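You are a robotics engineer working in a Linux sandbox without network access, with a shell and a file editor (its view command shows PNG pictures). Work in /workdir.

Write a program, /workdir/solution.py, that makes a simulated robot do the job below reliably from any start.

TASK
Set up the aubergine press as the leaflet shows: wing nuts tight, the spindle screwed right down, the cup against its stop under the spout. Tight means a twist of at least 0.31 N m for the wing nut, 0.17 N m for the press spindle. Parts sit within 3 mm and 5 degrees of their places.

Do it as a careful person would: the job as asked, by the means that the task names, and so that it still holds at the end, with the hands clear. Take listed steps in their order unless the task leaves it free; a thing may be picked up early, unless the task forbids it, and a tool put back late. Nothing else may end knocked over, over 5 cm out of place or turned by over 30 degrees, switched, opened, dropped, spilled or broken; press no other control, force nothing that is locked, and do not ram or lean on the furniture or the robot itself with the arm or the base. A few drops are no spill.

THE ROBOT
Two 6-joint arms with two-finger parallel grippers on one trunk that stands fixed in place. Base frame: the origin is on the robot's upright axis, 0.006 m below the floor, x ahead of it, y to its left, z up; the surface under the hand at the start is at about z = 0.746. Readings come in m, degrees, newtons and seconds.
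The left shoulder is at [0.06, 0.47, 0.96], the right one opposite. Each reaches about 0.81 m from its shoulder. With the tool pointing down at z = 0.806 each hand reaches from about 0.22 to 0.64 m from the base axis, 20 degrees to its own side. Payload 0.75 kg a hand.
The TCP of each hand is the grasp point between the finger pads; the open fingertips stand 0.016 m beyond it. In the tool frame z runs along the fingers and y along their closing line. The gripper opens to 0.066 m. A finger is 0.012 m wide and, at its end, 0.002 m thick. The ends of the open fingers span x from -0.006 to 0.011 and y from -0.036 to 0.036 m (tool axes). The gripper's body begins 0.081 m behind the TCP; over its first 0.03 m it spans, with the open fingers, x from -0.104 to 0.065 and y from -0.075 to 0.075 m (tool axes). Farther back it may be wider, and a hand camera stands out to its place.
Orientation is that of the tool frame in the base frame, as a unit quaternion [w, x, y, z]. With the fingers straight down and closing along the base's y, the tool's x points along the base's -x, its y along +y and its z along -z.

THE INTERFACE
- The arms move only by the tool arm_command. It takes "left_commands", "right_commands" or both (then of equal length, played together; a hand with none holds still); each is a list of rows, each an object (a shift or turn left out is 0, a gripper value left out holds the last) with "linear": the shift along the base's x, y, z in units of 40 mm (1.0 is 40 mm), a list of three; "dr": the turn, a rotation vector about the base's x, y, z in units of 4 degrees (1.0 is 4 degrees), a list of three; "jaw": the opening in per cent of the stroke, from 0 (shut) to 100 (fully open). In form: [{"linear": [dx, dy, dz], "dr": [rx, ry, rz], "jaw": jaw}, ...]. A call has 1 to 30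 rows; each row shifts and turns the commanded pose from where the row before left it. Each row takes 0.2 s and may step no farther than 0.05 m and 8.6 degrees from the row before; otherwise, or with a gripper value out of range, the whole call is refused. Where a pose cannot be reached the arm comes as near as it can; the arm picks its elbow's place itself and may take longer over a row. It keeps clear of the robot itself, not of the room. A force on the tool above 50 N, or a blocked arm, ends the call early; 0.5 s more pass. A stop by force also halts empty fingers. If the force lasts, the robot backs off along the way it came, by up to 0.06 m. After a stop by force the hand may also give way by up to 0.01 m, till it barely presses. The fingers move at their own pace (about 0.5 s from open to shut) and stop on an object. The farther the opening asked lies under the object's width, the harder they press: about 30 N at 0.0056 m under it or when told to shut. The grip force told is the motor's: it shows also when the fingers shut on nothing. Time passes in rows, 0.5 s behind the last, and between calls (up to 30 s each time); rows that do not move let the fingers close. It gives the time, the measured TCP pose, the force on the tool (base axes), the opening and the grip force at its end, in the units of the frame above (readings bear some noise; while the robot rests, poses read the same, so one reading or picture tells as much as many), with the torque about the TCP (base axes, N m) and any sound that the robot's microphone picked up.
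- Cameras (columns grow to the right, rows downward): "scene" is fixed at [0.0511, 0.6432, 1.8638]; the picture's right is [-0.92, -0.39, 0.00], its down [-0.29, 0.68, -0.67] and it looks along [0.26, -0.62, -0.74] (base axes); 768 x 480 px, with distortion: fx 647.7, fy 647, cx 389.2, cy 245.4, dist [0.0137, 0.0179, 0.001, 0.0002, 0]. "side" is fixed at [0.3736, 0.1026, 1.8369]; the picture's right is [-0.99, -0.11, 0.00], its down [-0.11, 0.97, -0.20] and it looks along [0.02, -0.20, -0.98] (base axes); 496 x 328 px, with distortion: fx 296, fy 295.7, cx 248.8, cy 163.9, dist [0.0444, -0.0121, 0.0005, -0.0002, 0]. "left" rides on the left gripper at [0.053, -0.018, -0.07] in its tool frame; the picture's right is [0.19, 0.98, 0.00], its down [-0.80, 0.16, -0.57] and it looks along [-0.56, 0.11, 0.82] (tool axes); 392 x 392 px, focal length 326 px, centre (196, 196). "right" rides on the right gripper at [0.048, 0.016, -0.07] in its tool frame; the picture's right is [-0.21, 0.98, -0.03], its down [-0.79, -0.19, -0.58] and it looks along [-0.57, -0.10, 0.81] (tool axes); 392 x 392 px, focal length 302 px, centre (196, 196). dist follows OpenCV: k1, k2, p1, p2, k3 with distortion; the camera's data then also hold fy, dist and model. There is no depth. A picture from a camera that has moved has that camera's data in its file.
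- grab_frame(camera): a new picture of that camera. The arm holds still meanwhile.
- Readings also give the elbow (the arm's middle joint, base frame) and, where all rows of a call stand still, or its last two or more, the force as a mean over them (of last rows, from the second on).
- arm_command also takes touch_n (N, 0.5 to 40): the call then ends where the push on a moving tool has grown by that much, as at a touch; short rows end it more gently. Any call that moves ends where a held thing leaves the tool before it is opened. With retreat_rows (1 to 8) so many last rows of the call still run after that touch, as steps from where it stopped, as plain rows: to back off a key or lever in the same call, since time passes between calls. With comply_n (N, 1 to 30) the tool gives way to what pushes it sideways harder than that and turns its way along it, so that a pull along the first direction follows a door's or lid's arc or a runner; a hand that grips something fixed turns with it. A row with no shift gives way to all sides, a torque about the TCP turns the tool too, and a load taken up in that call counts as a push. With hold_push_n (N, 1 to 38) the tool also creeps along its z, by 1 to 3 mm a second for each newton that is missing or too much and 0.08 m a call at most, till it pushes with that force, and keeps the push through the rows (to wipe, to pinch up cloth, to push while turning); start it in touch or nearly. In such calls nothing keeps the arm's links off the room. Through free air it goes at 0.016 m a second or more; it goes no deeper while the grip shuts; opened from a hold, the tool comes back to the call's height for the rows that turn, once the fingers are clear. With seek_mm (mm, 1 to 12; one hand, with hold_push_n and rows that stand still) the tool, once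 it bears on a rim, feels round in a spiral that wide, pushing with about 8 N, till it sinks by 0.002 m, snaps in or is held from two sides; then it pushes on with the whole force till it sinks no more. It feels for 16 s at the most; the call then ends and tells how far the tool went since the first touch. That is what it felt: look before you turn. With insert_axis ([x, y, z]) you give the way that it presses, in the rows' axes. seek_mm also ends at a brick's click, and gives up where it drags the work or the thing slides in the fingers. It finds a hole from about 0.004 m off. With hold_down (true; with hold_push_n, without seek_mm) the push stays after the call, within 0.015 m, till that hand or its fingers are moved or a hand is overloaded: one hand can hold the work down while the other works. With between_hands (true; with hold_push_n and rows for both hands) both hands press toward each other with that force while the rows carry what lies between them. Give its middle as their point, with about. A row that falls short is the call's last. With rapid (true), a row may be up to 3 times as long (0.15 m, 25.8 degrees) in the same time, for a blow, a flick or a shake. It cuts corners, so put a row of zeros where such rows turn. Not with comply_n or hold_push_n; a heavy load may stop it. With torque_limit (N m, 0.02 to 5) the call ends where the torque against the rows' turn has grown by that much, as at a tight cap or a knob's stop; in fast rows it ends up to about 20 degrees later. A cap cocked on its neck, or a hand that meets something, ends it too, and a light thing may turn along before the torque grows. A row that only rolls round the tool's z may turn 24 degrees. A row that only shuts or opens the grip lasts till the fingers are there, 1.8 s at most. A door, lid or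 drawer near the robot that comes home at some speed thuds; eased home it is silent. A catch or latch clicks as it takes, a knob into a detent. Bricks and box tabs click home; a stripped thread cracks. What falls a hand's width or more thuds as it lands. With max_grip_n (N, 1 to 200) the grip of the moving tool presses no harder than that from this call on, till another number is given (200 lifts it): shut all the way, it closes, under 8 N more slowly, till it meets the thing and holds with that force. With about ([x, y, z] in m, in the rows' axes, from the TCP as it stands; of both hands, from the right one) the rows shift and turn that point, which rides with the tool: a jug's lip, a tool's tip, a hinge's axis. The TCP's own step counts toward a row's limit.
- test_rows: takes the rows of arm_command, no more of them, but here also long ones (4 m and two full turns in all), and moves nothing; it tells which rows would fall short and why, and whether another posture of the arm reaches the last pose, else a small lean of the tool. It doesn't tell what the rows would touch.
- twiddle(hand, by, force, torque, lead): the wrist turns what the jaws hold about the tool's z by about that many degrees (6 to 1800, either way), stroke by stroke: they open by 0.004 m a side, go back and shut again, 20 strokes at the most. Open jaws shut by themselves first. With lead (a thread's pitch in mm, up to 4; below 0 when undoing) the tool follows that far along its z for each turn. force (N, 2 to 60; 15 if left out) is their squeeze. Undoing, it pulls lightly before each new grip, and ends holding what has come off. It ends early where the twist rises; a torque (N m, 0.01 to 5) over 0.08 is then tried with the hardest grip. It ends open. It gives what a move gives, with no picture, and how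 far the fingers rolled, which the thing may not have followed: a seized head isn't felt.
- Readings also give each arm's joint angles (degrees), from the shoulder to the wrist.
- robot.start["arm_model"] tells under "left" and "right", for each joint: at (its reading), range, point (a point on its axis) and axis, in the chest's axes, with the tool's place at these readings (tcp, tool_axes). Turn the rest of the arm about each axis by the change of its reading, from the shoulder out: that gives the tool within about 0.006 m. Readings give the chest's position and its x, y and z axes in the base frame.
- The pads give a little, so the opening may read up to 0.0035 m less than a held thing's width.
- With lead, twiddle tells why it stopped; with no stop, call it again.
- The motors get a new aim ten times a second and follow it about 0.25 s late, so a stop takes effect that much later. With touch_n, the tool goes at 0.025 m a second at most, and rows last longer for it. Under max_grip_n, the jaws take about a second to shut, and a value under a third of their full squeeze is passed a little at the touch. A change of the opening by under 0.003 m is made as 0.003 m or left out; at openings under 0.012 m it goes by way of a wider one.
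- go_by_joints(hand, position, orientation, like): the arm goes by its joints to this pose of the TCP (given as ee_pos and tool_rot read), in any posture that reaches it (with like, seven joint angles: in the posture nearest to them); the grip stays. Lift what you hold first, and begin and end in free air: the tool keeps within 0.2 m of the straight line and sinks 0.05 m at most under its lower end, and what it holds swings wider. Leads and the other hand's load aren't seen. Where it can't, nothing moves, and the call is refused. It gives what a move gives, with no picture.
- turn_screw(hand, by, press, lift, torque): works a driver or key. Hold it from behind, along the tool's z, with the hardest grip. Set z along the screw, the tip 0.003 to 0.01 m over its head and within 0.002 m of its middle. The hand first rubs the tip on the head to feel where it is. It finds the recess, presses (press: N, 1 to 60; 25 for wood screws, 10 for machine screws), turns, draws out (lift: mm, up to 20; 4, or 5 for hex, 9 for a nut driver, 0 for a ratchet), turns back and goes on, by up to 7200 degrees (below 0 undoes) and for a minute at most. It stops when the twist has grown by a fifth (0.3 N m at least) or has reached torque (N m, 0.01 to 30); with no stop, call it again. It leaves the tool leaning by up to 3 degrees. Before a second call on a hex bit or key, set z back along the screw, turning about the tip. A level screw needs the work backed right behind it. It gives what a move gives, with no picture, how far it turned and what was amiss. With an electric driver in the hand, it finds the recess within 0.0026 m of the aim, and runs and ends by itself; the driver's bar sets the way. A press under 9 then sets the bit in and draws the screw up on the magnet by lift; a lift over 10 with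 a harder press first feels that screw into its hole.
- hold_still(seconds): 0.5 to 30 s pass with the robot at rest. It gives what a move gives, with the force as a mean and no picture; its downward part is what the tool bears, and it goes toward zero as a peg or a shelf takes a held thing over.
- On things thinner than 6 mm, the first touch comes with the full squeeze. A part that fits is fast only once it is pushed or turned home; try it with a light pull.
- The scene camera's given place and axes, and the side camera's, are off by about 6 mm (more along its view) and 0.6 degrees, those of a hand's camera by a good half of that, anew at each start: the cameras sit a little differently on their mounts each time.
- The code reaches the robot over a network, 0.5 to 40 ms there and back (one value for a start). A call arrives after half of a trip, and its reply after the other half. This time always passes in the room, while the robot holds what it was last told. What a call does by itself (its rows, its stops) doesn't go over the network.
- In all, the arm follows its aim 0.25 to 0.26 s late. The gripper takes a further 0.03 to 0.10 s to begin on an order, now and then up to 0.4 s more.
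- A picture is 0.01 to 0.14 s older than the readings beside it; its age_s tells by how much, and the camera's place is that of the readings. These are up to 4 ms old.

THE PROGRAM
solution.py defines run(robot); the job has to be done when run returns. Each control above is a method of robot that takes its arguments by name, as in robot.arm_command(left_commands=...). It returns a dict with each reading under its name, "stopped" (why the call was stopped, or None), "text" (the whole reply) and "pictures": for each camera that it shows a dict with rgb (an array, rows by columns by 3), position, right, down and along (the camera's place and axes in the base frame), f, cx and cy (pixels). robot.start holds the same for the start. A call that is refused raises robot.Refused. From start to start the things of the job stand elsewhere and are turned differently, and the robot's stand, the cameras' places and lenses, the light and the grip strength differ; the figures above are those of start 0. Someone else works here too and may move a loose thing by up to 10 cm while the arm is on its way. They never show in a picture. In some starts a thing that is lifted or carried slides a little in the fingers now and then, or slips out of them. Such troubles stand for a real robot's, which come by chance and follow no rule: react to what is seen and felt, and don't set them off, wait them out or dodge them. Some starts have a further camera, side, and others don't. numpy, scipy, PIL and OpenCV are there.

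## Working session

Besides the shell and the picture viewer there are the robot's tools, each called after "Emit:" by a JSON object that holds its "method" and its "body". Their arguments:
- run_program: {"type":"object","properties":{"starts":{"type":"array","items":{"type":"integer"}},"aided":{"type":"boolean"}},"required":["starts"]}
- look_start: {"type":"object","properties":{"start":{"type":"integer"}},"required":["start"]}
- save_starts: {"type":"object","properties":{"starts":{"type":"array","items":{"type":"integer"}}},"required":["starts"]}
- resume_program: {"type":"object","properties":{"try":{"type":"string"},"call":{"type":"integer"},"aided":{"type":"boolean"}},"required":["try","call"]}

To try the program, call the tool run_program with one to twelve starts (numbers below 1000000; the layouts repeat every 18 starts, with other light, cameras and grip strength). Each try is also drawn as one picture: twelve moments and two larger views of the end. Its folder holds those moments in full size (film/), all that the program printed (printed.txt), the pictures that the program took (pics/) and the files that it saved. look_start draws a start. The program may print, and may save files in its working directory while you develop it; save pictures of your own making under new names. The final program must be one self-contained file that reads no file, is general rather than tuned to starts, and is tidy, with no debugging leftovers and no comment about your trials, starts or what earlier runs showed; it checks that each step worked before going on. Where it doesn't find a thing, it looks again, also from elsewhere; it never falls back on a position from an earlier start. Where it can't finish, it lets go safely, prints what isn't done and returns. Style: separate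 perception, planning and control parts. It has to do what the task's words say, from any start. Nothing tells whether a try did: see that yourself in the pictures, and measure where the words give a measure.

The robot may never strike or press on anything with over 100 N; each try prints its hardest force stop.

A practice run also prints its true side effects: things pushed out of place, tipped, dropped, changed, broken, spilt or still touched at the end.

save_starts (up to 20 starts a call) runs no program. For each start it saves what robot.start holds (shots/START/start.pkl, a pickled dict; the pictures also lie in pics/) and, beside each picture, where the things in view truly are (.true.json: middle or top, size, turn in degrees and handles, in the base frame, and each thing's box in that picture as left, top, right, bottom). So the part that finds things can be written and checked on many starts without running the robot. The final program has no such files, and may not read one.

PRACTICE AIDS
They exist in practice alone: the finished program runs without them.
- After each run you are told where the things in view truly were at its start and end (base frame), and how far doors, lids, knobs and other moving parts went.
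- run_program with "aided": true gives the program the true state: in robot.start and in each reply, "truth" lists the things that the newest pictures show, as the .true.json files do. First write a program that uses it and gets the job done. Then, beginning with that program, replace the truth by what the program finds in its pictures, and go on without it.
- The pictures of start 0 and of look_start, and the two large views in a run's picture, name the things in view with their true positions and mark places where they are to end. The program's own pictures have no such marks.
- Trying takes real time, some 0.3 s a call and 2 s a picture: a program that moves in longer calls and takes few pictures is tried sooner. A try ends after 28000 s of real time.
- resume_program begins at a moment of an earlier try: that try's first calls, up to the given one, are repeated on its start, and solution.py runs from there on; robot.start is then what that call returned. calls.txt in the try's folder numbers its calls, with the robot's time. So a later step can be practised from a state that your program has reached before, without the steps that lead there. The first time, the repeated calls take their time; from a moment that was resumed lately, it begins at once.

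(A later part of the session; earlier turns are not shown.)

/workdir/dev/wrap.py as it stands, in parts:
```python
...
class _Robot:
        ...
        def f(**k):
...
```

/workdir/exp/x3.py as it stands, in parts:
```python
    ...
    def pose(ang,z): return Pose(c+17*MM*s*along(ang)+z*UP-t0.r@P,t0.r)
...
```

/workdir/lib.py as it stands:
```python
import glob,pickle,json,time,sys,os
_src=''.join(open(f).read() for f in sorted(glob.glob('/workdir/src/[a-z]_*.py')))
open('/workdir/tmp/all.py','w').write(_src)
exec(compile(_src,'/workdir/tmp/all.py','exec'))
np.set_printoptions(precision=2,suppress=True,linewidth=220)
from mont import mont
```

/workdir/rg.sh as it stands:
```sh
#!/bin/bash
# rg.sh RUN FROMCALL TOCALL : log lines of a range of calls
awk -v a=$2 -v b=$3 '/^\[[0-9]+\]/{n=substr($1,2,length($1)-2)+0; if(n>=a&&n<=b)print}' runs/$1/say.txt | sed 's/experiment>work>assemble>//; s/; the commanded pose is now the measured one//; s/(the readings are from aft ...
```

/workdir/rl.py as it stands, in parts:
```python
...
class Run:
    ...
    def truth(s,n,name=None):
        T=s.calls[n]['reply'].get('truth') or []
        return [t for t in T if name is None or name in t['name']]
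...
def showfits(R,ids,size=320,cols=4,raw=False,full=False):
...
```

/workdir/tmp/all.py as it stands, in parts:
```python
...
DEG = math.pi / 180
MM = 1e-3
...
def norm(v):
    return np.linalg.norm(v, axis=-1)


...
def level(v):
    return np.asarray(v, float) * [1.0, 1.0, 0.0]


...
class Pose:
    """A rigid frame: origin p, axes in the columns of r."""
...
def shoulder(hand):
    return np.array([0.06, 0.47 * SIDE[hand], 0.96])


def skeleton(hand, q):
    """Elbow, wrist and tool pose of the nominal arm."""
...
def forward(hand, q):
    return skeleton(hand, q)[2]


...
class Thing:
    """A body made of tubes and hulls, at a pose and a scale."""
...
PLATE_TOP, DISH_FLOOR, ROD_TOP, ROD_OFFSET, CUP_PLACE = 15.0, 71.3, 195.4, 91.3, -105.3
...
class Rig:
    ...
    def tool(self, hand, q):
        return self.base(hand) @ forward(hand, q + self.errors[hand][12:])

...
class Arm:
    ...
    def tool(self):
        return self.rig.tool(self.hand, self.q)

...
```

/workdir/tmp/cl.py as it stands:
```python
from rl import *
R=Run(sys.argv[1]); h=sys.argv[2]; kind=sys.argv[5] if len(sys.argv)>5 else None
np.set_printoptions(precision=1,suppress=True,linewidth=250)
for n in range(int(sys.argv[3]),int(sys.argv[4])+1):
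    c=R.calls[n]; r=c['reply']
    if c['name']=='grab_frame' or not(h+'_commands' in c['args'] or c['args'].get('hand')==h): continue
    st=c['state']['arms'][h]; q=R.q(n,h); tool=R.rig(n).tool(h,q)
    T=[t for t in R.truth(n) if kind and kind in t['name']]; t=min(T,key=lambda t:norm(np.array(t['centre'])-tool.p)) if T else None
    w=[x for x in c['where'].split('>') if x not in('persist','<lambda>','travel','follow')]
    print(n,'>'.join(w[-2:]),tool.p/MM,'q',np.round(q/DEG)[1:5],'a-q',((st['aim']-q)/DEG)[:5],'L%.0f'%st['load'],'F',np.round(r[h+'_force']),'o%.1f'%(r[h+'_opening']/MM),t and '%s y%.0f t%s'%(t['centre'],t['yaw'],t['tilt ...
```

```bash
cd /workdir && ./py tmp/cl.py 014_start16 right 222 232 tube | cut -c1-220; ./py tmp/cl.py 014_start0 left 596 604 nut | cut -c1-220; ./py tmp/cl.py 014_start6 right 343 352 crossbar | cut -c1-220; ./py tmp/cl.py 022_start22 left 1812 1820 cup | cut -c1-220; ./py tmp/cl.py 022_start28 left 70 76 basket | cut -c1-220; grep -n "^1816\|^1815\|^1814\|^1813" runs/022_start22/calls.txt | cut -c1-150
```

```text
222 settle>nudge [ 586.9 -370.3  911. ] q [ 22. 103. -68.  34.] a-q [-0.1 -0.4 -0.4 -0.5  0.1] L0 F [-8. -1.  2.] o39.8 [0.582, -0.368, 0.847] y-78 t0 
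223 settle>nudge [ 587.1 -370.3  913.3] q [ 22. 103. -68.  34.] a-q [ 0.1 -2.3 -0.5 -0.2  0.2] L0 F [ 7.  3. -7.] o39.8 [0.582, -0.368, 0.847] y-78 t0 
224 grasp>jaws [ 587.  -370.8  913.3] q [ 22. 103. -68.  34.] a-q [ 0.1 -2.3 -0.5 -0.2  0.1] L0 F [ 4. -0. -0.] o18.8 [0.581, -0.369, 0.847] y-78 t0 
225 lift>slide [ 586.5 -371.3  958.7] q [ 17. 100. -58.  38.] a-q [ 0.1 -2.3 -1.  -0.   0.3] L0 F [1. 1. 2.] o0.0 [0.581, -0.369, 0.847] y-89 t0 d): the held thing lef
226 slide>anchor [ 586.4 -371.2  958.5] q [ 18. 100. -58.  38.] a-q [-0.1 -0.1  0.1 -0.  -0.2] L0 F [-1. -1. -1.] o0.0 [0.581, -0.369, 0.847] y-89 t0 
227 make_safe>jaws [ 586.5 -371.2  958.5] q [ 18. 100. -58.  38.] a-q [ 0.  -1.4 -0.3 -0.3 -0.1] L0 F [-0. -1. -1.] o0.0 [0.581, -0.369, 0.847] y-89 t0 
228 let_go>relax [ 586.5 -371.2  958.5] q [ 18. 100. -58.  38.] a-q [ 0.1 -1.3 -0.4 -0.3  0.1] L0 F [-1. -0. -1.] o0.0 [0.581, -0.369, 0.847] y-89 t0 
229 let_go>jaws [ 585.9 -372.   958.4] q [ 18. 100. -58.  38.] a-q [ 0.1 -1.3 -0.4 -0.3 -0.3] L0 F [-4. -3. -2.] o8.1 [0.581, -0.369, 0.847] y-89 t0 
230 let_go>jaws [ 586.3 -370.7  958.8] q [ 17. 100. -58.  38.] a-q [ 0.  -1.2 -0.5 -0.1  0.2] L0 F [6. 3. 0.] o21.0 [0.581, -0.369, 0.847] y-89 t0 
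231 withdraw>slide [ 586.7 -371.1  987.1] q [ 15.  98. -54.  41.] a-q [ 0.  -2.5 -0.9  0.6  0.1] L0 F [-1. -2. -9.] o21.0 [0.581, -0.369, 0.847] y-89 t0 
232 withdraw>slide [ 557.  -360.1 1014.3] q [ 10.  96. -40.  48.] a-q [ 0.1 -2.1 -1.   0.3  0.1] L0 F [-2. -2. -8.] o21.0 [0.581, -0.369, 0.847] y-89 t0 
596 settle>nudge [499.3 161.5 767.2] q [48. 73. 17. 57.] a-q [-0.1 -0.5 -0.1  0.1 -0.1] L0 F [-10.   6.   4.] o37.7 [0.497, 0.165, 0.758] y-104 t0 
597 settle>nudge [500.1 161.4 767.5] q [48. 73. 17. 57.] a-q [-0.1 -3.1  0.3  0.3 -0.5] L0 F [-4.  2. -6.] o37.7 [0.497, 0.165, 0.758] y-104 t0 
598 grasp>jaws [500.2 161.6 767.5] q [48. 73. 17. 57.] a-q [-0.1 -3.1  0.3  0.3 -0.4] L0 F [ 4. -2. -1.] o17.2 [0.498, 0.164, 0.758] y-104 t0 
599 lift>slide [502.2 161.  795.8] q [46. 72. 16. 60.] a-q [-0.1 -3.4  0.1  0.   0. ] L0 F [ 7. -4.  0.] o0.0 [0.493, 0.166, 0.758] y-102 t0 : the held thing left 
600 slide>anchor [502.4 161.  795.8] q [46. 72. 16. 60.] a-q [ 0.  -0.   0.1  0.  -0. ] L0 F [12. -7. -2.] o0.0 [0.493, 0.166, 0.758] y-102 t0 
601 make_safe>jaws [502.4 160.9 795.7] q [46. 72. 16. 60.] a-q [-0.1 -1.8  0.1  0.1 -0.3] L0 F [10. -5. -3.] o0.0 [0.493, 0.166, 0.758] y-102 t0 
602 let_go>relax [502.4 160.9 795.7] q [46. 72. 16. 60.] a-q [-0.1 -1.8  0.1  0.1 -0.3] L0 F [10. -6. -2.] o0.0 [0.493, 0.166, 0.758] y-102 t0 
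603 let_go>jaws [503.6 161.3 795.3] q [46. 72. 16. 60.] a-q [-0.1 -1.8  0.1  0.4 -0. ] L0 F [-1.  0.  0.] o8.0 [0.493, 0.166, 0.758] y-102 t0 
604 let_go>jaws [503.  160.6 795.5] q [46. 72. 16. 60.] a-q [-0.1 -1.8  0.  -0.  -0.1] L0 F [ 0. -1.  0.] o21.1 [0.493, 0.166, 0.758] y-102 t0 
343 grasp>jaws [ 437.8 -314.   756.1] q [45. 99. 52. 67.] a-q [ 0.1 -1.8  0.4  1.   0.6] L0 F [ 1. -1.  0.] o34.2 [0.428, -0.278, 0.746] y-70 t0 
344 lift>slide [ 436.6 -315.1  784.7] q [ 41. 100.  50.  69.] a-q [ 0.1 -3.7  1.1  1.2  0.9] L0 F [ 13.   1. -14.] o34.2 [0.426, -0.279, 0.774] y-69 t1 
345 lift>slide [ 437.9 -313.5  792.2] q [ 40. 100.  51.  69.] a-q [ 0.1 -3.6  0.8  1.2  1. ] L4 F [ 13.   1. -14.] o34.2 [0.428, -0.278, 0.782] y-70 t0 
347 insert>move [ 470.8 -256.5  872.3] q [33. 93. 54. 71.] a-q [ 20.1  14.7 -51.9  -5.9  -2.7] L3 F [-5.  1. -0.] o0.0 [0.444, -0.26, 0.746] y-67 t0 ): the held thing left
348 move>anchor [ 468.6 -254.5  873.7] q [33. 94. 55. 71.] a-q [ 0.   0.1 -0.6 -1.2 -0.2] L3 F [17.  2. -6.] o0.0 [0.444, -0.26, 0.746] y-67 t0 
349 make_safe>jaws [ 468.7 -254.4  873.8] q [33. 94. 55. 71.] a-q [ 0.1 -2.6 -0.2  0.2  0.2] L3 F [ 9.  1. -8.] o0.0 [0.444, -0.26, 0.746] y-67 t0 
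350 let_go>relax [ 466.  -253.1  873.5] q [33. 94. 56. 71.] a-q [-0.  -1.8 -0.1  0.6  0.3] L0 F [ 9.  2. -6.] o0.0 [0.444, -0.26, 0.746] y-67 t0 
351 let_go>jaws [ 465.9 -253.   873.7] q [33. 94. 56. 71.] a-q [ 0.  -1.8 -0.2  0.5  0.3] L0 F [11.  2. -4.] o8.0 [0.444, -0.26, 0.746] y-67 t0 
352 let_go>jaws [ 466.  -252.9  873.8] q [33. 94. 56. 72.] a-q [ 0.  -1.8 -0.1  0.5  0.3] L0 F [10.  1. -4.] o21.1 [0.444, -0.26, 0.746] y-67 t0 
1812 settle>nudge [718.5 221.8 778.6] q [63. 50. 21. 26.] a-q [-0.  -0.4 -0.5  0.1  0.4] L0 F [-7.  2.  4.] o65.9 [0.72, 0.219, 0.762] y-99 t0 
1813 grasp>jaws [717.  222.  776.1] q [63. 50. 21. 27.] a-q [ 0.  -0.6 -0.5 -0.3 -0. ] L0 F [ 6. -2.  4.] o54.2 [0.72, 0.218, 0.762] y-99 t0 
1814 <lambda> [715.1 222.6 801. ] q [60. 51. 19. 29.] a-q [-0.  -3.4 -0.4 -0.   0.2] L0 F [ 20.  -5. -10.] o53.8 [0.717, 0.219, 0.787] y-100 t0 
1816 <lambda> [691.4 231.2 861. ] q [48. 62. 19. 30.] a-q [ 42.2   6.6  -6.4 -53.2   7.8] L0 F [-2.  0. -0.] o30.4 [0.715, 0.205, 0.762] y-109 t0 : the held thing left 
1817 >relax [691.8 231.  861.3] q [48. 62. 19. 30.] a-q [-0.  -0.   0.  -0.1  0.1] L0 F [ 4. -1. -2.] o14.4 [0.715, 0.205, 0.762] y-109 t0 
1818 make_safe>jaws [691.7 230.8 861.2] q [48. 62. 19. 30.] a-q [ 0.  -2.  -0.3 -0.4 -0.2] L0 F [13. -4. -1.] o0.0 [0.715, 0.205, 0.762] y-109 t0 
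1819 let_go>relax [692.3 230.6 862. ] q [48. 62. 19. 30.] a-q [ 0.  -1.9 -0.3 -0.5 -0. ] L0 F [13. -5.  0.] o0.0 [0.715, 0.205, 0.762] y-109 t0 
1820 let_go>jaws [691.4 231.2 861. ] q [48. 62. 19. 30.] a-q [ 0.  -1.7 -0.3  0.2 -0.4] L0 F [-8.  3. -3.] o8.2 [0.715, 0.205, 0.762] y-109 t0 
70 settle>nudge [491.1 216.4 813.5] q [ 32. 108.  78.  36.] a-q [-0.1 -0.1 -0.3  0.4  0.2] L0 F [-7.  1.  6.] o24.2 [0.449, 0.197, 0.775] y-118 t0 
71 grasp>jaws [491.  216.2 813.5] q [ 32. 108.  78.  36.] a-q [-0.1 -0.1 -0.4  0.2  0.2] L0 F [-7.  0.  6.] o3.9 [0.449, 0.198, 0.775] y-119 t0 
72 <lambda> [490.8 217.1 847.2] q [ 27. 108.  71.  37.] a-q [ 0.  -2.4 -0.7  0.6  0.3] L0 F [-6.  1. -0.] o0.0 [0.454, 0.194, 0.775] y-114 t0 ): the held thing left
73 >relax [490.6 217.3 847. ] q [ 27. 108.  70.  37.] a-q [ 0.  -0.1  0.1  0.4 -0.2] L0 F [-2.  1. -2.] o0.0 [0.454, 0.194, 0.775] y-114 t0 
74 make_safe>jaws [490.5 217.4 846.9] q [ 27. 108.  71.  37.] a-q [ 0.1 -1.3 -0.3  0.3 -0.1] L0 F [-2.  1. -3.] o0.0 [0.454, 0.194, 0.775] y-114 t0 
75 let_go>relax [490.5 217.4 846.9] q [ 27. 108.  71.  37.] a-q [ 0.1 -1.3 -0.3  0.3 -0.1] L0 F [-2.  1. -2.] o0.0 [0.454, 0.194, 0.775] y-114 t0 
76 let_go>jaws [490.4 217.5 846.7] q [ 27. 108.  70.  37.] a-q [-0.  -1.3 -0.3  0.5  0.2] L0 F [-3.  1. -2.] o8.2 [0.454, 0.194, 0.775] y-114 t0 
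1813:1813 2890.3 s arm_command
1814:1814 2892.6 s arm_command
1815:1815 2892.6 s grab_frame
1816:1816 2898.2 s arm_command
```

```bash
cd /workdir && cat tmp/plan.py; cat ed.py; grep -h "LEG basket" runs/0{14,22}*/say.txt | head -0; for f in runs/0{14,22}*/say.txt; do echo -n "$f: "; awk '/===== basket/{p=1} /===== plunger/{p=0} p&&/LEG/{printf("%s %s %s %s %s| ",$4,$5,$6,$7,$8)} p&&/\] load/{printf("L=%s at %s %s ;; ",$3,$4,$5)}' $f | cut -c1-260; echo; done; for f in runs/0{1,2}*/say.txt; do grep -H "^\[[0-9]*\] basket \[" $f | head -1; done | cut -c1-120 | tail -22
```

```text
from measure import *
def load(s):
    tz,T=pickle.load(open('tmp/layouts.pkl','rb'))[s]
    st=pickle.load(open(f'shots/{s}/start.pkl','rb')); rig=Rig(st); rig.table=tz; sc=Scene(rig)
    for k,p,r,c in T:
        n=k if k not in('tube','nut') else ('second ' if 'first '+k in sc.things else 'first ')+k
        sc.things[n]=Thing(k,Pose(p,r),c)
    return rig,sc,Planner(rig,sc)
def one(s):
    rig,sc,pl=load(s); out=[]; t=time.time()
    for st in STEPS:
        p=place_of(st,sc); o=st.name[-4:]
        for k in range(3):
            cost,leg,spare=pl.carry(st.name,p)
            if cost==math.inf: o+=' -------'; break
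            o+=' %s%2d%s %.1f'%(leg.hold.hand[0],round(180-leg.hold.tool.tilt/DEG),'/%d'%leg.hold.grip.turn if leg.hold.grip.turn else '',leg.cost)
            sc.things[st.name]=sc.things[st.name].at(leg.goal)
            if not spare: break
        sc.things[st.name]=sc.things[st.name].at(p.poses[0])
        if PARTS[st.name] in THREADS:
            try: a=pl.stance(st.name); o+=' [%s%.0f %.0f]'%(a.hand[0],a.lean/DEG,(a.heading-bearing(sc.things[st.name].pose.p-shoulder(a.hand)))/DEG)
            except Trouble: o+=' [-----]'
        out.append(o)
    return '%2d '%s+'|'.join(out)+' %.0fs'%(time.time()-t)
if __name__=='__main__':
    from multiprocessing import Pool
    for l in Pool(2).imap(one,[int(a) for a in sys.argv[1:]] or range(18)): print(l,flush=True)
def sub(f,a,b):
    f=[g for g in __import__('glob').glob('/workdir/src/%s_*.py'%f)][0] if len(f)==1 else f
    s=open(f).read(); assert s.count(a)==1,(f,a,s.count(a)); open(f,'w').write(s.replace(a,b))
def between(f,a,b,new):
    f=[g for g in __import__('glob').glob('/workdir/src/%s_*.py'%f)][0] if len(f)==1 else f
    s=open(f).read(); assert s.count(a)==1,(f,a,s.count(a)); i=s.index(a); j=s.index(b,i+1) if b else len(s); open(f,'w').write(s[:i]+new+s[j:])
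runs/014_start0/say.txt: right 0.20 lean 30 cant| L=2.6 at [0.419, 0.108, ;; 

runs/014_start10/say.txt: left 0.60 lean 45 cant| L=1.9 at [0.446, 0.197, ;; 

runs/014_start11/say.txt: left 1.21 lean 45 cant| L=1.7 at [0.387, 0.18, ;; 

runs/014_start12/say.txt: left 0.97 lean 45 cant| L=1.2 at [0.489, 0.195, ;; right 0.70 lean 30 cant| L=2.4 at [0.555, -0.046, ;; 

runs/014_start16/say.txt: right 0.17 lean 30 cant| L=0.7 at [0.39, 0.098, ;; 

runs/014_start17/say.txt: left 0.57 lean 45 cant| L=4.7 at [0.451, 0.151, ;; 

runs/014_start4/say.txt: right 0.46 lean 45 cant| right 0.65 lean 45 cant| right 0.88 lean 45 cant| right 0.34 lean 38 cant| right 0.73 lean 38 cant| 

runs/014_start5/say.txt: 
runs/014_start6/say.txt: left 0.43 lean 38 cant| L=3.6 at [0.397, 0.176, ;; 

runs/014_start8/say.txt: left 1.10 lean 45 cant| L=3.2 at [0.463, 0.161, ;; 

runs/014_start9/say.txt: left 0.00 relay lean 10| L=2.9 at [0.529, 0.129, ;; right 0.08 lean 20 cant| L=2.6 at [0.309, 0.036, ;; 

runs/022_start18/say.txt: right 0.75 lean 38 cant| right 1.00 lean 38 cant| right 1.09 lean 30 cant| right 1.43 lean 38 cant| right 0.30 lean 30 cant| right 0.57 lean 30 cant| 

runs/022_start21/say.txt: right 1.43 lean 38 cant| right 1.52 lean 38 cant| right 1.16 lean 38 cant| right 1.25 lean 38 cant| left 0.00 relay lean 10| L=3.8 at [0.455, 0.151, ;; right 0.17 lean 20 cant| right 0.52 lean 20 cant| right 0.17 lean 20 cant| L=5.1 at [0.296, 0.021, ;; 

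runs/022_start22/say.txt: left 0.00 relay lean 10| left 0.00 relay lean 10| left 0.39 relay lean 10| left 0.82 relay lean 10| left 0.00 relay lean 10| left 0.35 relay lean 10| left 0.75 relay lean 10| left 0.00 relay lean 10| L=4.9 at [0.5, 0.184, ;; right 0.30 lean 30 cant| L=4.3 at [

runs/022_start24/say.txt: left 1.67 lean 45 cant| L=3.2 at [0.4, 0.178, ;; 

runs/022_start26/say.txt: left 0.00 relay lean 10| L=1.7 at [0.46, 0.163, ;; right 0.30 lean 30 cant| L=2.1 at [0.308, 0.041, ;; 

runs/022_start28/say.txt: left 2.32 lean 45 cant| left 2.31 lean 45 cant| L=3.0 at [0.454, 0.197, ;; 

runs/022_start34/say.txt: right 0.52 lean 30 cant| right 0.73 lean 30 cant| right 0.90 lean 30 cant| right 0.35 lean 30 cant| right 0.63 lean 30 cant| right 0.96 lean 30 cant| right 0.29 lean 30 cant| 

runs/022_start35/say.txt: left 2.28 lean 45 cant| L=2.5 at [0.45, 0.157, ;; 

runs/013_start4/say.txt:[59] basket [451.93 126.61 739.7 ] -0.0 0.992
runs/013_start5/say.txt:[59] basket [476.8  187.47 747.35] 0.0 0.995
runs/013_start7/say.txt:[59] basket [477.48 168.19 742.03] -0.0 0.912
runs/013_start9/say.txt:[59] basket [530.39 129.93 746.94] 0.0 0.964
runs/014_start0/say.txt:[59] basket [421.64 102.51 745.94] 0.0 0.999
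runs/014_start10/say.txt:[59] basket [452.29 197.36 738.23] -0.0 0.930
runs/014_start11/say.txt:[59] basket [389.69 186.91 746.8 ] -0.0 0.924
runs/014_start12/say.txt:[59] basket [489.35 193.91 741.71] -0.0 0.911
runs/014_start16/say.txt:[59] basket [396.51  97.91 734.65] 0.0 1.006
runs/014_start17/say.txt:[59] basket [451.4  156.8  735.89] 0.0 0.970
runs/014_start4/say.txt:[59] basket [451.39 126.9  740.96] 0.0 0.991
runs/014_start6/say.txt:[59] basket [396.01 175.1  737.59] 0.0 1.001
runs/014_start8/say.txt:[59] basket [464.25 162.16 741.15] 0.0 0.935
runs/014_start9/say.txt:[59] basket [528.15 132.47 744.86] 0.0 0.964
runs/022_start18/say.txt:[59] basket [422.25 104.46 744.91] -0.0 0.999
runs/022_start21/say.txt:[59] basket [428.   126.36 731.42] -0.0 0.996
runs/022_start22/say.txt:[58] basket [452.31 131.22 741.37] -0.0 0.989
runs/022_start24/say.txt:[59] basket [396.35 176.3  738.97] 0.0 0.997
runs/022_start26/say.txt:[59] basket [464.43 164.69 740.57] -0.0 0.934
runs/022_start28/say.txt:[58] basket [450.15 199.15 738.87] -0.0 0.931
runs/022_start34/say.txt:[59] basket [397.62 102.99 735.42] 0.0 1.005
runs/022_start35/say.txt:[59] basket [450.44 158.02 736.24] -0.0 0.970
```

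```bash
cd /workdir && cat > tmp/lifts.py <<'EOF'
from rl import *
for run in sys.argv[1:]:
    R=Run(run); print('##',run)
    prev=None
    for n,c in R.calls.items():
        w=c['where']
        if 'take>grasp' in w:
            h='left' if 'left_commands' in c['args'] else 'right'
            q=R.q(n,h); el,wr,tool=skeleton(h,q); rcg=norm(level(wr+0.1*tool.r[:,2]-shoulder(h)))
            nxt=R.calls[n+1]
            if 'lift' not in nxt['where']: continue
            held=nxt['state']['held'].get(h)
            if not held or held[0] not in('basket','plunger','crossbar'): continue
            rl=norm(level(tool@held[1]-shoulder(h)))
            rises=[]; k=n+1
            while 'lift' in R.calls[k]['where']:
                if R.calls[k]['name']=='arm_command': rises.append('%.0f(%.1f)'%((forward(h,R.q(k,h)).p[2]-tool.p[2])/MM,(R.q(k,h)-R.calls[k]['state']['arms'][h]['aim'])[1]/DEG))
                k+=1
            print(n,held[0],h,'rcg %.3f rload %.3f lean %.0f Lmax %.1f'%(rcg,rl,180-tool.tilt/DEG,(4.2-4.7*rcg)/(0.6*rl)),'L %.1f'%R.calls[k]['state']['arms'][h]['load'],rises)
EOF
./py tmp/lifts.py 022_start{18,21,22,24,26,28,34,35}
```

```text
## 022_start18
77 basket right rcg 0.603 rload 0.682 lean 42 Lmax 3.3 L 6.5 ['3(5.7)', '9(8.4)']
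109 basket right rcg 0.597 rload 0.669 lean 41 Lmax 3.5 L 7.0 ['7(5.7)', '6(8.4)', '10(8.2)']
144 basket right rcg 0.599 rload 0.657 lean 32 Lmax 3.5 L 10.3 ['20(4.3)', '19(5.6)', '25(6.9)', '21(8.2)', '17(8.4)', '22(8.4)']
195 basket right rcg 0.585 rload 0.657 lean 34 Lmax 3.7 L 6.5 ['7(5.4)', '14(7.9)']
226 basket right rcg 0.580 rload 0.644 lean 33 Lmax 3.8 L 10.6 ['11(4.9)', '17(6.8)', '16(8.9)', '16(8.8)', '17(8.9)']
## 022_start21
74 basket right rcg 0.620 rload 0.701 lean 38 Lmax 3.1 L 6.7 ['3(5.8)', '1(8.6)', '1(8.6)', '2(8.6)']
125 basket right rcg 0.613 rload 0.693 lean 38 Lmax 3.2 L 6.7 ['2(5.8)', '5(8.5)']
168 basket left rcg 0.489 rload 0.503 lean 9 Lmax 6.3 L 3.8 ['22(4.1)', '38(3.7)']
209 basket right rcg 0.530 rload 0.570 lean 21 Lmax 5.0 L 8.2 ['7(5.5)', '9(8.3)']
257 basket right rcg 0.511 rload 0.551 lean 21 Lmax 5.4 L 5.1 ['18(4.4)', '36(4.3)']
312 plunger left rcg 0.564 rload 0.622 lean 56 Lmax 4.2 L 0.0 ['27(2.9)']
485 crossbar right rcg 0.317 rload 0.345 lean 37 Lmax 13.1 L 5.3 ['30(2.6)']
## 022_start22
84 basket left rcg 0.564 rload 0.588 lean 9 Lmax 4.4 L 7.2 ['8(5.4)', '11(7.9)']
116 basket left rcg 0.557 rload 0.569 lean 6 Lmax 4.6 L 7.5 ['8(5.5)', '16(8.0)', '13(7.9)', '11(7.9)']
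163 basket left rcg 0.544 rload 0.560 lean 10 Lmax 4.9 L 7.4 ['9(5.3)', '14(7.8)']
192 basket left rcg 0.536 rload 0.542 lean 6 Lmax 5.2 L 8.1 ['7(5.4)', '12(8.1)']
233 basket left rcg 0.510 rload 0.526 lean 10 Lmax 5.7 L 4.9 ['20(3.9)', '33(4.2)']
274 basket right rcg 0.493 rload 0.564 lean 30 Lmax 5.6 L 4.3 ['19(3.9)', '36(3.9)']
323 plunger left rcg 0.635 rload 0.705 lean 41 Lmax 2.9 L 1.0 ['24(3.7)']
363 plunger right rcg 0.440 rload 0.476 lean 35 Lmax 7.5 L 0.5 ['29(2.5)']
416 plunger right rcg 0.575 rload 0.634 lean 35 Lmax 3.9 L 0.6 ['26(3.2)']
572 crossbar right rcg 0.372 rload 0.362 lean 45 Lmax 11.3 L 1.8 ['33(2.4)']
## 022_start24
71 basket left rcg 0.424 rload 0.447 lean 45 Lmax 8.2 L 3.2 ['26(3.1)', '35(3.2)']
116 plunger left rcg 0.615 rload 0.681 lean 42 Lmax 3.2 L 0.0 ['28(3.2)']
303 crossbar right rcg 0.416 rload 0.419 lean 49 Lmax 8.9 L 3.9 ['29(3.0)', '36(3.1)']
## 022_start26
72 basket left rcg 0.488 rload 0.504 lean 10 Lmax 6.3 L 1.7 ['29(3.1)']
113 basket right rcg 0.529 rload 0.561 lean 31 Lmax 5.1 L 2.1 ['28(3.3)', '36(3.4)']
164 plunger left rcg 0.584 rload 0.639 lean 49 Lmax 3.8 L 1.0 ['23(3.4)', '31(3.4)']
373 crossbar right rcg 0.304 rload 0.362 lean 41 Lmax 12.8 L 0.0 ['34(1.7)']
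## 022_start28
71 basket left rcg 0.448 rload 0.476 lean 46 Lmax 7.3 L 0.0 ['34(2.4)']
99 basket left rcg 0.454 rload 0.482 lean 45 Lmax 7.1 L 3.0 ['26(3.2)', '35(3.3)']
148 plunger left rcg 0.549 rload 0.607 lean 46 Lmax 4.5 L 0.7 ['27(3.0)']
209 plunger right rcg 0.622 rload 0.693 lean 44 Lmax 3.1 L 0.0 ['28(3.1)']
261 plunger right rcg 0.622 rload 0.693 lean 44 Lmax 3.1 L 0.0 ['28(3.1)']
456 crossbar right rcg 0.379 rload 0.421 lean 51 Lmax 9.6 L 2.7 ['30(2.6)']
## 022_start34
71 basket right rcg 0.590 rload 0.650 lean 29 Lmax 3.7 L 7.4 ['3(5.7)', '6(8.5)']
101 basket right rcg 0.583 rload 0.637 lean 29 Lmax 3.8 L 7.0 ['3(5.5)', '7(8.0)']
145 basket right rcg 0.568 rload 0.627 lean 29 Lmax 4.1 L 7.9 ['4(5.7)', '5(8.6)']
175 basket right rcg 0.562 rload 0.611 lean 26 Lmax 4.3 L 6.9 ['7(5.4)', '10(7.9)']
224 basket right rcg 0.547 rload 0.601 lean 29 Lmax 4.5 L 10.2 ['13(4.6)', '14(6.5)', '17(8.2)']
## 022_start35
72 basket left rcg 0.484 rload 0.503 lean 46 Lmax 6.4 L 2.5 ['28(3.2)', '33(3.3)']
123 plunger left rcg 0.592 rload 0.651 lean 46 Lmax 3.6 L 0.6 ['26(3.2)']
322 crossbar right rcg 0.355 rload 0.396 lean 50 Lmax 10.6 L 1.7 ['31(2.3)']
```

```bash
cd /workdir && for f in runs/0{14,22}*/say.txt; do echo -n "$(dirname $f|cut -c6-): "; grep "CHECK basket\|CHECK plunger" $f | sed 's/  */ /g; s/ tilt.*//; s/^[^ ]* CHECK //' | tr '\n' ' '; echo; done; cat > tmp/endc.py <<'EOF'
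from rl import *
for run in sys.argv[1:]:
    R=Run(run); n=max(R.calls); T=R.truth(n); print('##',run)
    for t in T: print('  ',t)
EOF
./py tmp/endc.py 022_start24 | cut -c1-250
```

```text
014_start0: basket [-2.67 0.76 1. ] plunger [ 0.24 -0.15 -0.45] 
014_start10: basket [-0.69 0.12 1.01] plunger [ 2.15 -0.63 -0.57] plunger [ 0.68 -0.15 -0.6 ] 
014_start11: basket [-0.38 0.57 0.69] plunger [-0.19 0.05 -0.04] 
014_start12: basket [-10.71 14.26 4.93] basket [-1.29 -1. 0.59] plunger [-0.3 -0.18 -0.02] 
014_start16: basket [-0.76 -1.73 0.98] plunger [ 0.33 -0.89 -0.21] 
014_start17: basket [-2.13 0.8 0.99] plunger [ 0.5 -0.27 -0.85] 
014_start4: 
014_start5: 
014_start6: basket [-0.03 0.69 1.68] plunger [ 0.49 0.07 -1.01] 
014_start8: basket [-1.96 1.51 0.7 ] plunger [ 0.11 -0.87 -0.26] 
014_start9: basket [-0.34 -0.12 1.19] plunger [ 1.92 2.19 -1.94] plunger [ 1.98 0.47 -1.25] plunger [ 1.59 0.95 -0.06] plunger [ 0.73 -0.64 -1.07] 
022_start18: 
022_start21: basket [-0.07 1.7 0.33] plunger [-0.04 -0.66 -0.13] 
022_start22: basket [-0.17 -0.98 0.51] plunger [ 1.99 0.41 -0.47] plunger [ 1.51 -0.11 -0.38] 
022_start24: basket [0.39 1.94 0.25] plunger [ 1.28 -0.16 -0.68] 
022_start26: basket [-0.61 0.8 1.48] plunger [ 1.08 -1.43 -0.42] 
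022_start28: basket [-1.05 -1.15 1.04] plunger [ 1.66 -0.94 -0.59] plunger [ 0.57 1.79 -0.65] plunger [ 1.22 0.83 -0.92] 
022_start34: 
022_start35: basket [-0.1 0.67 0.9 ] plunger [ 1.2 -0.56 -0.6 ] 
## 022_start24
   {'name': 'press basket', 'centre': [0.558, -0.012, 0.851], 'size': [0.097, 0.097, 0.081], 'yaw': -65.0, 'tilt': 0, 'foot_top_z': [0.81, 0.891]}
   {'name': 'wooden plunger', 'centre': [0.558, -0.011, 0.886], 'size': [0.088, 0.088, 0.046], 'yaw': -119.0, 'tilt': 0, 'foot_top_z': [0.863, 0.909]}
   {'name': 'spacer tube', 'centre': [0.558, 0.078, 0.832], 'size': [0.02, 0.02, 0.158], 'yaw': 70.0, 'tilt': 0, 'foot_top_z': [0.753, 0.911]}
   {'name': 'spacer tube', 'centre': [0.559, -0.104, 0.832], 'size': [0.02, 0.02, 0.158], 'yaw': -154.0, 'tilt': 0, 'foot_top_z': [0.753, 0.911]}
   {'name': 'crossbar', 'centre': [0.558, -0.013, 0.92], 'size': [0.219, 0.035, 0.018], 'yaw': -90.0, 'tilt': 0, 'foot_top_z': [0.911, 0.929]}
   {'name': 'drip cup', 'centre': [0.453, -0.014, 0.774], 'size': [0.057, 0.055, 0.041], 'yaw': -153.0, 'tilt': 0, 'foot_top_z': [0.753, 0.794]}
   {'name': 'wing nut', 'centre': [0.558, -0.105, 0.937], 'size': [0.046, 0.018, 0.023], 'yaw': -169.0, 'tilt': 0, 'foot_top_z': [0.925, 0.949]}
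   {'name': 'wing nut', 'centre': [0.557, 0.078, 0.937], 'size': [0.046, 0.018, 0.023], 'yaw': 102.0, 'tilt': 0, 'foot_top_z': [0.925, 0.949]}
   {'name': 'press spindle', 'centre': [0.558, -0.013, 0.957], 'size': [0.057, 0.049, 0.096], 'yaw': -133.0, 'tilt': 0, 'foot_top_z': [0.909, 1.006]}
```

```bash
cd /workdir && cat > tmp/endc.py <<'EOF'
from rl import *
np.set_printoptions(precision=1,suppress=True,linewidth=250)
for run in sys.argv[1:]:
    R=Run(run); last={}
    for n in sorted(R.calls)[-400:]:
        T=R.calls[n]['reply'].get('truth') or []
        for name in {t['name'] for t in T}:
            L=[t for t in T if t['name']==name]
            if len(L)>=len(last.get(name,[])): last[name]=L
    g=lambda k:[np.array(t['centre'])*1000 for n,L in last.items() if k in n for t in L]
    st=R.calls[max(R.calls)]['state']['things']; P=Thing('press',Pose(st['press'][1],st['press'][2]),st['press'][3])
    nuts=g('nut'); c=np.mean(g('tube'),0); cn=np.mean(nuts,0)
    if norm((c-cn)[:2])<3: c=cn
    f=lambda k:(g(k)[0]-c)[:2]
    print(run,'press est',(P.pose.p*1000-c)[:2],'basket',f('basket'),'plunger',f('plunger'),'bar',f('crossbar'),'spindle',f('spindle'),'cup',(P.pose.r.T@(g('cup')[0]-c))[:2]-[CUP_PLACE*P.scale,0],'| est basket',(st['basket'][1]*1000-c)[:2],'est plunger',(st['plunger'][1]*1000-c)[:2])
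EOF
./py tmp/endc.py 014_start{0,6,8,9,10,11,12,16,17} 022_start{21,22,24,26,28,35} | cut -c1-250; grep -h "centred" runs/022_start{21,22,24,26,28,35}/say.txt | sed 's/  */ /g' | cut -c1-100
```

```text
014_start0 press est [ 0.3 -3.8] basket [0.5 1.5] plunger [-0.5  1.5] bar [0.5 0.5] spindle [  52.5 -320.5] cup [169.5 359.1] | est basket [ 0.1 -2.2] est plunger [ 0.9 -2.4]
014_start6 press est [-1.8 -1.9] basket [0.5 0. ] plunger [-0.5  0. ] bar [ 0.5 -1. ] spindle [ 0.5 -1. ] cup [-0.1 -0.4] | est basket [-1.7 -1.7] est plunger [-1.2 -1.7]
014_start8 press est [ 4.8 -1.9] basket [-1.   0.5] plunger [-1.  -0.5] bar [1.  0.5] spindle [  97.  -362.5] cup [187.9 344.6] | est basket [ 1.9 -1.3] est plunger [ 2.1 -2.3]
014_start9 press est [1.7 4.2] basket [1.  0.5] plunger [ 0.  -1.5] bar [1.  0.5] spindle [1.  0.5] cup [202.2 325.7] | est basket [1.2 3.8] est plunger [2.4 3.5]
014_start10 press est [ 4.2 -0.3] basket [-2.  0.] plunger [-3.  1.] bar [0. 1.] spindle [  35. -326.] cup [225.1 280.7] | est basket [1.9 0.5] est plunger [2.3 0.4]
014_start11 press est [0.7 7. ] basket [0. 1.] plunger [-1.  1.] bar [0. 1.] spindle [0. 1.] cup [147.  332.7] | est basket [0.1 8.1] est plunger [0.  8.3]
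014_start12 press est [-1.9 -2. ] basket [-0.5 -1. ] plunger [-1.5 -2. ] bar [-0.5 -1. ] spindle [  51.5 -298. ] cup [ 70.1 274.1] | est basket [-3.  -4.7] est plunger [-3.4 -4.4]
014_start16 press est [ 4.7 -2.5] basket [ 0. -1.] plunger [-1. -1.] bar [0. 1.] spindle [  25. -370.] cup [144.5 399.3] | est basket [ 3.2 -2.8] est plunger [ 3.5 -3.9]
014_start17 press est [0.4 0.8] basket [-1.5  1. ] plunger [-2.5  1. ] bar [0.5 1. ] spindle [  -5.5 -322. ] cup [202.2 327.4] | est basket [-1.1  1.4] est plunger [-0.3  1.3]
022_start21 press est [1.  0.6] basket [0. 1.] plunger [0. 1.] bar [1. 0.] spindle [1. 0.] cup [-0.1  0.4] | est basket [0.5 2.5] est plunger [0.8 1.1]
022_start22 press est [-0.4  2.3] basket [ 0.  -0.5] plunger [ 0.  -0.5] bar [0.  0.5] spindle [0.  0.5] cup [-1.1 -0. ] | est basket [-0.2  0.9] est plunger [1.6 1.2]
022_start24 press est [-2.7 -0.4] basket [0.5 1.5] plunger [0.5 2.5] bar [0.5 0.5] spindle [0.5 0.5] cup [ 0.5 -0. ] | est basket [-1.7  1.8] est plunger [-0.5  1.1]
022_start26 press est [5.9 1.3] basket [1.  0.5] plunger [ 1.  -0.5] bar [ 1.  -0.5] spindle [ 1.  -0.5] cup [-8.4 -7.1] | est basket [6.  2.3] est plunger [7.1 1. ]
022_start28 press est [1.8 1.8] basket [-1. -1.] plunger [-1. -1.] bar [0. 0.] spindle [0. 0.] cup [-1.  -0.9] | est basket [-0.2  0.1] est plunger [0.9 0.8]
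022_start35 press est [0.5 1.6] basket [0.5 0.5] plunger [0.5 0.5] bar [ 0.5 -0.5] spindle [ 0.5 -0.5] cup [-261.9 -139.1] | est basket [0.8 2. ] est plunger [1.8 1.3]
[286] centred [ 0.48 -0.77 1.1 ] [0.556, -0.08, 0.846] yaw -119.0 tilt 1 z [0.805, 0.888]
[343] centred [0.55 0.11 1.64] [0.554, -0.08, 0.882] yaw -148.0 tilt 1 z [0.858, 0.905]
[1930] centred [ 0.43 -0.64 -0.05] [0.452, -0.068, 0.772] yaw -137.0 tilt 1 z [0.751, 0.793]
[301] centred [0.22 0.3 0.27] [0.578, -0.102, 0.855] yaw -173.0 tilt 1 z [0.814, 0.896]
[393] centred [ 0.13 -0.61 -0.68] [0.577, -0.103, 0.891] yaw -160.0 tilt 0 z [0.868, 0.915]
[446] centred [-0.22 -0.46 1.24] [0.577, -0.103, 0.889] yaw -160.0 tilt 0 z [0.866, 0.913]
[1869] centred [-0.02 -0.19 0.59] [0.475, -0.086, 0.779] yaw -103.0 tilt 0 z [0.758, 0.799]
[94] centred [-0.41 -0.26 0.88] [0.558, -0.013, 0.851] yaw -65.0 tilt 0 z [0.81, 0.891]
[141] centred [ 0.09 0.14 -0.11] [0.558, -0.012, 0.887] yaw -119.0 tilt 1 z [0.863, 0.911]
[1565] centred [-0.3 0.29 -0.42] [0.453, -0.014, 0.775] yaw -153.0 tilt 3 z [0.753, 0.798]
[139] centred [0.15 0.28 1.13] [0.55, -0.068, 0.847] yaw 163.0 tilt 0 z [0.809, 0.886]
[201] centred [-0.23 0.39 0.85] [0.55, -0.068, 0.88] yaw -58.0 tilt 0 z [0.858, 0.902]
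[1600] centred [ 1.6 1.71 -0.35] [0.449, -0.06, 0.777] yaw -76.0 tilt 2 z [0.757, 0.797]
[125] centred [-0.59 -0.19 1.05] [0.578, -0.007, 0.843] yaw -46.0 tilt 0 z [0.805, 0.882]
[183] centred [ 0.03 0.08 -0.07] [0.577, -0.007, 0.877] yaw -60.0 tilt 0 z [0.855, 0.899]
[239] centred [-0.15 -0.41 0.73] [0.577, -0.005, 0.877] yaw -60.0 tilt 0 z [0.855, 0.899]
[288] centred [-0.08 0.28 1.6 ] [0.576, -0.007, 0.876] yaw -60.0 tilt 1 z [0.854, 0.898]
[3923] centred [-0.35 -0.02 1.26] [0.479, -0.003, 0.771] yaw -37.0 tilt 0 z [0.752, 0.791]
[100] centred [-0.32 -0.18 0.23] [0.568, -0.017, 0.847] yaw -11.0 tilt 1 z [0.807, 0.887]
[155] centred [-0.23 -0.76 -0.04] [0.568, -0.016, 0.882] yaw -105.0 tilt 1 z [0.859, 0.905]
[1912] centred [ 0.97 0.31 -1.49] [0.466, -0.017, 0.775] yaw -134.0 tilt 4 z [0.752, 0.797]
```

```bash
cd /workdir && cat rl.py; sed -n '/^class EdgeFit/,/^class TableMap/p' src/d_vision.py; ./rg.sh 022_start22 396 406 | cut -c1-160
```

```text
"""run-log loader"""
from lib import *
def _tp(t): return Thing(t[0],Pose(t[1],t[2]),t[3])
class Run:
    def __init__(s,d):
        s.d=d=sorted(glob.glob(f'/workdir/runs/{d}'))[-1]; L=pickle.load(open(d+'/log.pkl','rb'))
        s.calls={c['n']:c for c in L['calls']}; s.fits=L['fits']; s.vi=L['views']; s.last=max(s.calls); s._v={}
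        fs=[f for f in sorted(glob.glob(d+'/pics/*.png'),key=lambda f:int(os.path.basename(f).split('_')[0])) if not os.path.basename(f).startswith('000')]
        ns=[n for n,c in s.calls.items() if c['name']=='grab_frame']; s.files=dict(zip(ns[::-1],fs[::-1]))
    def rig(s,n=None):
        st=s.calls[n or s.last]['state']; r=Rig({'pictures':{}}); r.mounts={k:Pose(*m) for k,m in st['mounts'].items()}; r.errors={k:e.copy() for k,e in st['errors'].items()}; r.table=st['table']; return r
    def scene(s,n=None):
        st=s.calls[n or s.last]['state']; sc=Scene(s.rig(n)); sc.things={k:_tp(t) for k,t in st['things'].items()}; sc.held={k:_tp(t) for k,t in st['held'].items()}; return sc
    def reply(s,n):
        while 'left_ee_pos' not in s.calls[n]['reply']: n-=1
        return s.calls[n]['reply']
    def q(s,n,h): return inverse(h,read_pose(s.reply(n),h))
    def planner(s,n):
        sc=s.scene(n); p=Planner(sc.rig,sc); p.note_arms({h:s.q(n,h) for h in SIDE},{h:s.reply(n)[h+'_opening'] for h in SIDE}); return p
    def view(s,n,rig=None):
        name,j,o=s.vi[n]; pic={**s.calls[n]['reply']['pictures'][name],'rgb':cv2.imread(s.files[n])[...,::-1]}
        v=(rig or s.rig()).view(name,pic,j,o); v.n=n; return v
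    def views(s,a=0,b=10**9,rig=None): rig=rig or s.rig(); return [s.view(n,rig) for n in sorted(s.vi) if a<=n<=b]
    def truth(s,n,name=None):
        T=s.calls[n]['reply'].get('truth') or []
        return [t for t in T if name is None or name in t['name']]
    def show(s,ns,cols=4,sc=1.0,out='tmp/a.png'): mont([cv2.imread(s.files[n]) for n in ns if n in s.files],out,cols,sc,[str(n) for n in ns if n in s.files])
def crop(v,things,size=400,centre=None,rad=None,raw=False,dots=True,others=()):
    if centre is None:
        p=things[0].surface(); px=v.project(p); ok=v.contains(px,0); px=px[ok] if ok.any() else v.centre[None]+[[-190,-190],[190,190]]; lo,hi=px.min(0),px.max(0); c=(lo+hi)/2; h=(hi-lo).max()*0.6+6
    else: c=v.project(centre); h=rad*v.f/v.pose.local(centre)[2]
    k=size/2/h; M=np.array([[k,0,size/2-k*c[0]],[0,k,size/2-k*c[1]]])
    im=cv2.warpAffine(v.rgb[...,::-1],M,(size,size),flags=cv2.INTER_CUBIC)
    im=(255*np.clip(im*(0.8/np.percentile(v.rgb.max(-1),90)),0,1)**0.75).astype(np.uint8); out=[im.copy()] if raw else []
    for th in things if dots else []:
        p,_=th.outline(v.pose.p)
        for o in list(things)+list(others):
            if o is not th and len(p): p=p[~o.hides(v.pose.p,p)]
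        for q in v.project(p)*k+M[:,2]:
            if abs(q).max()<2000: cv2.circle(im,tuple((q*8).round().astype(int)),9,(0,255,0) if th is things[0] else (255,0,255),-1,cv2.LINE_AA,3)
    cv2.putText(im,'%s %s'%(getattr(v,'n',''),v.name),(3,14),0,0.45,(0,255,255),1)
    return out+[im]
def showfits(R,ids,size=320,cols=4,raw=False,full=False):
    ims=[]
    for i in ids:
        f=R.fits[i]; rig=R.rig(f['n']); th=_tp(f['thing'])
        for n in f['views']:
            v=R.view(n,rig); t=th.at(rig.tool(f['hand'],v.joints[f['hand']])@th.pose) if f['hand'] else th
            o=crop(v,[t],size,raw=raw,others=[_tp(o) for o in f['others']],**(dict(centre=v.pose@[0,0,1],rad=196/v.f) if full else {})); cv2.putText(o[-1],'#%d q%.2f'%(i,f['quality']),(3,30),0,0.45,(0,255,255),1); ims+=o
    mont(ims,'tmp/a.png',cols)
class EdgeFit:
    """Fits a thing's pose, and perhaps its scale, to the edges in some views.

    The spread tells how far the guess may be off. A thing in a hand is given and fitted in that
    hand's tool frame, and turns about the grasp point.
    """

    def __init__(self, rig, guess, views, spread, others=(), hand=None):
        self.rig, self.guess, self.views, self.spread, self.others = rig, guess, views, spread, others
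        self.frames = [rig.tool(hand, v.joints[hand]) if hand else Pose() for v in views]
        self.pivot = np.zeros(3) if hand else guess.pose.p
        self.change, self.covariance = np.zeros(7), np.diag(spread ** 2)
        self.quality, self.weakest, self.count = 0.0, 0.0, 0
        self.search()
        for width in (1.3, 0.9, 0.7):
            self.refine(width)

    @property
    def thing(self):
        pose = self.guess.pose.turned(self.change[3:6], self.pivot).shifted(self.change[:3])
        return self.guess.at(pose, self.guess.scale * (1 + self.change[6]))

    def samples(self):
        """For each view that shows the thing: pixels, normals, and how the pixels follow the seven values."""
        thing = self.thing
        for view, frame in zip(self.views, self.frames):
            points, tangents = thing.at(frame @ thing.pose).outline(view.pose.p)
            pixels = view.project(points)
            seen = view.contains(pixels)
            seen[seen] = unscreened(self.rig, view)[tuple(pixels[seen].round().astype(int).T[::-1])] > 0
            for other in self.others:
                seen[seen] = ~other.hides(view.pose.p, points[seen])
            if seen.sum() >= 8:
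                d, p = view.derivative(points[seen]), frame.local(points[seen])
                normals = unit((d @ tangents[seen, :, None])[..., 0])[:, ::-1] * [1, -1]
                motion = np.concatenate([np.tile(np.eye(3), (len(p), 1, 1)), -skew(p - self.pivot - self.change[:3]),
                                         (p - thing.pose.p)[..., None]], 2)
                yield view, pixels[seen], normals, d @ frame.r @ motion

    def search(self):
        """Tries many poses and breeds the best, from coarse to fine."""
        random = np.random.default_rng(0)
        samples = [(view, *(a[::1 + len(pixels) // 120] for a in (pixels, normals, motion)))
                   for view, pixels, normals, motion in self.samples()]
        best = np.zeros((1, 7))
        for width in np.geomspace(1.2, 0.06, 7):
            tries = best[random.integers(len(best), size=500)] + width * random.standard_normal((500, 7))
            tries = np.vstack([best, tries])
            score, count = 0.0, 10
            for view, pixels, normals, motion in samples:
                motion = motion * self.spread
                coarse = int(np.clip(math.log2(0.6 * width * norm(motion).mean() + 1e-9), 0, 3))
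                maps = edge_pyramid(view)[coarse]
                at = ((pixels[..., None] + motion @ tries.T) / 2 ** coarse + 0.5).astype(int)
                bins = np.round(np.arctan2(normals[:, 1], normals[:, 0]) * EDGE_BINS / math.pi).astype(int) % EDGE_BINS
                score += maps[at[:, 1].clip(0, maps.shape[0] - 1), at[:, 0].clip(0, maps.shape[1] - 1),
                              bins[:, None]].sum(0) / 255
                count += len(pixels)
            best = tries[np.argsort(0.002 * (tries ** 2).sum(1) - score / count)[:25]]
        self.change = best[0] * self.spread

    def refine(self, width):
        """Draws the outline to the edges within the width (pixels); each view may be a little off as a whole."""
        terms = [(*edge_peaks(view, pixels, normals, 4), normals, (normals[:, None] @ motion)[:, 0], np.zeros(2))
                 for view, pixels, normals, motion in self.samples()]
        step = np.zeros(7)
        for _ in range(5):
            h, g, hits = np.diag(self.spread ** -2.0), -self.change / self.spread ** 2, []
            shifts = []
            for offsets, strengths, normals, motion, shift in terms:
                pull = strengths * np.exp(-0.5 * ((offsets - (motion @ step + normals @ shift)[:, None]) / width) ** 2)
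                pull /= pull.sum(1, keepdims=True) + 0.25
                hits.append(pull.sum())
                rows = np.hstack([motion, normals])
                a, b = (rows.T * pull.sum(1)) @ rows, rows.T @ (pull * offsets).sum(1)
                gain = np.linalg.solve(a[7:, 7:] + np.eye(2) / 0.3 ** 2, np.column_stack([a[7:, :7], b[7:]]))
                h, g = h + a[:7, :7] - a[:7, 7:] @ gain[:, :7], g + b[:7] - a[:7, 7:] @ gain[:, 7]
                shifts.append(gain)
            self.covariance = np.linalg.inv(h)
            step = self.covariance @ g
            for term, gain in zip(terms, shifts):
                term[4][:] = gain[:, 7] - gain[:, :7] @ step
        self.change = self.change + step
        counts = np.array([len(term[0]) for term in terms])
        self.count = counts.sum()
        self.quality = sum(hits) / (0.8 * self.count + 10)
        self.weakest = ((np.array(hits) + 5) / (0.8 * counts + 5)).min(initial=self.quality)


class TableMap:
[403] fit#148 basket [401, 403] q0.73 n199 d [-0.4 0.42 0.21] [ 0. -0. -0.]
[403] fit#149 plunger [401, 403] q0.80 n147 d [ 1.59 0.83 -0.26] [-0.16 -0.54 -0. ]
[403] CHECK plunger [ 1.99 0.41 -0.47] tilt 0.6 [0.577, -0.103, 0.889] yaw -160.0 tilt 0 z [0.866, 0.912]
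[403] LEG plunger right 0.14 lean 35 cant 0 ((0, 0, 37), 0)
[406] fit#150 plunger [406] q0.71 n67 d [ 1.17 -0.79 -0.26] [-0. 0. -0.]
```

```bash
cd /workdir && cat > tmp/x.py <<'EOF'
from rl import *
R=Run('022_start22'); showfits(R,[149,148],size=420,cols=4,raw=True)
EOF
./py tmp/x.py
```

```text
(no output)
```

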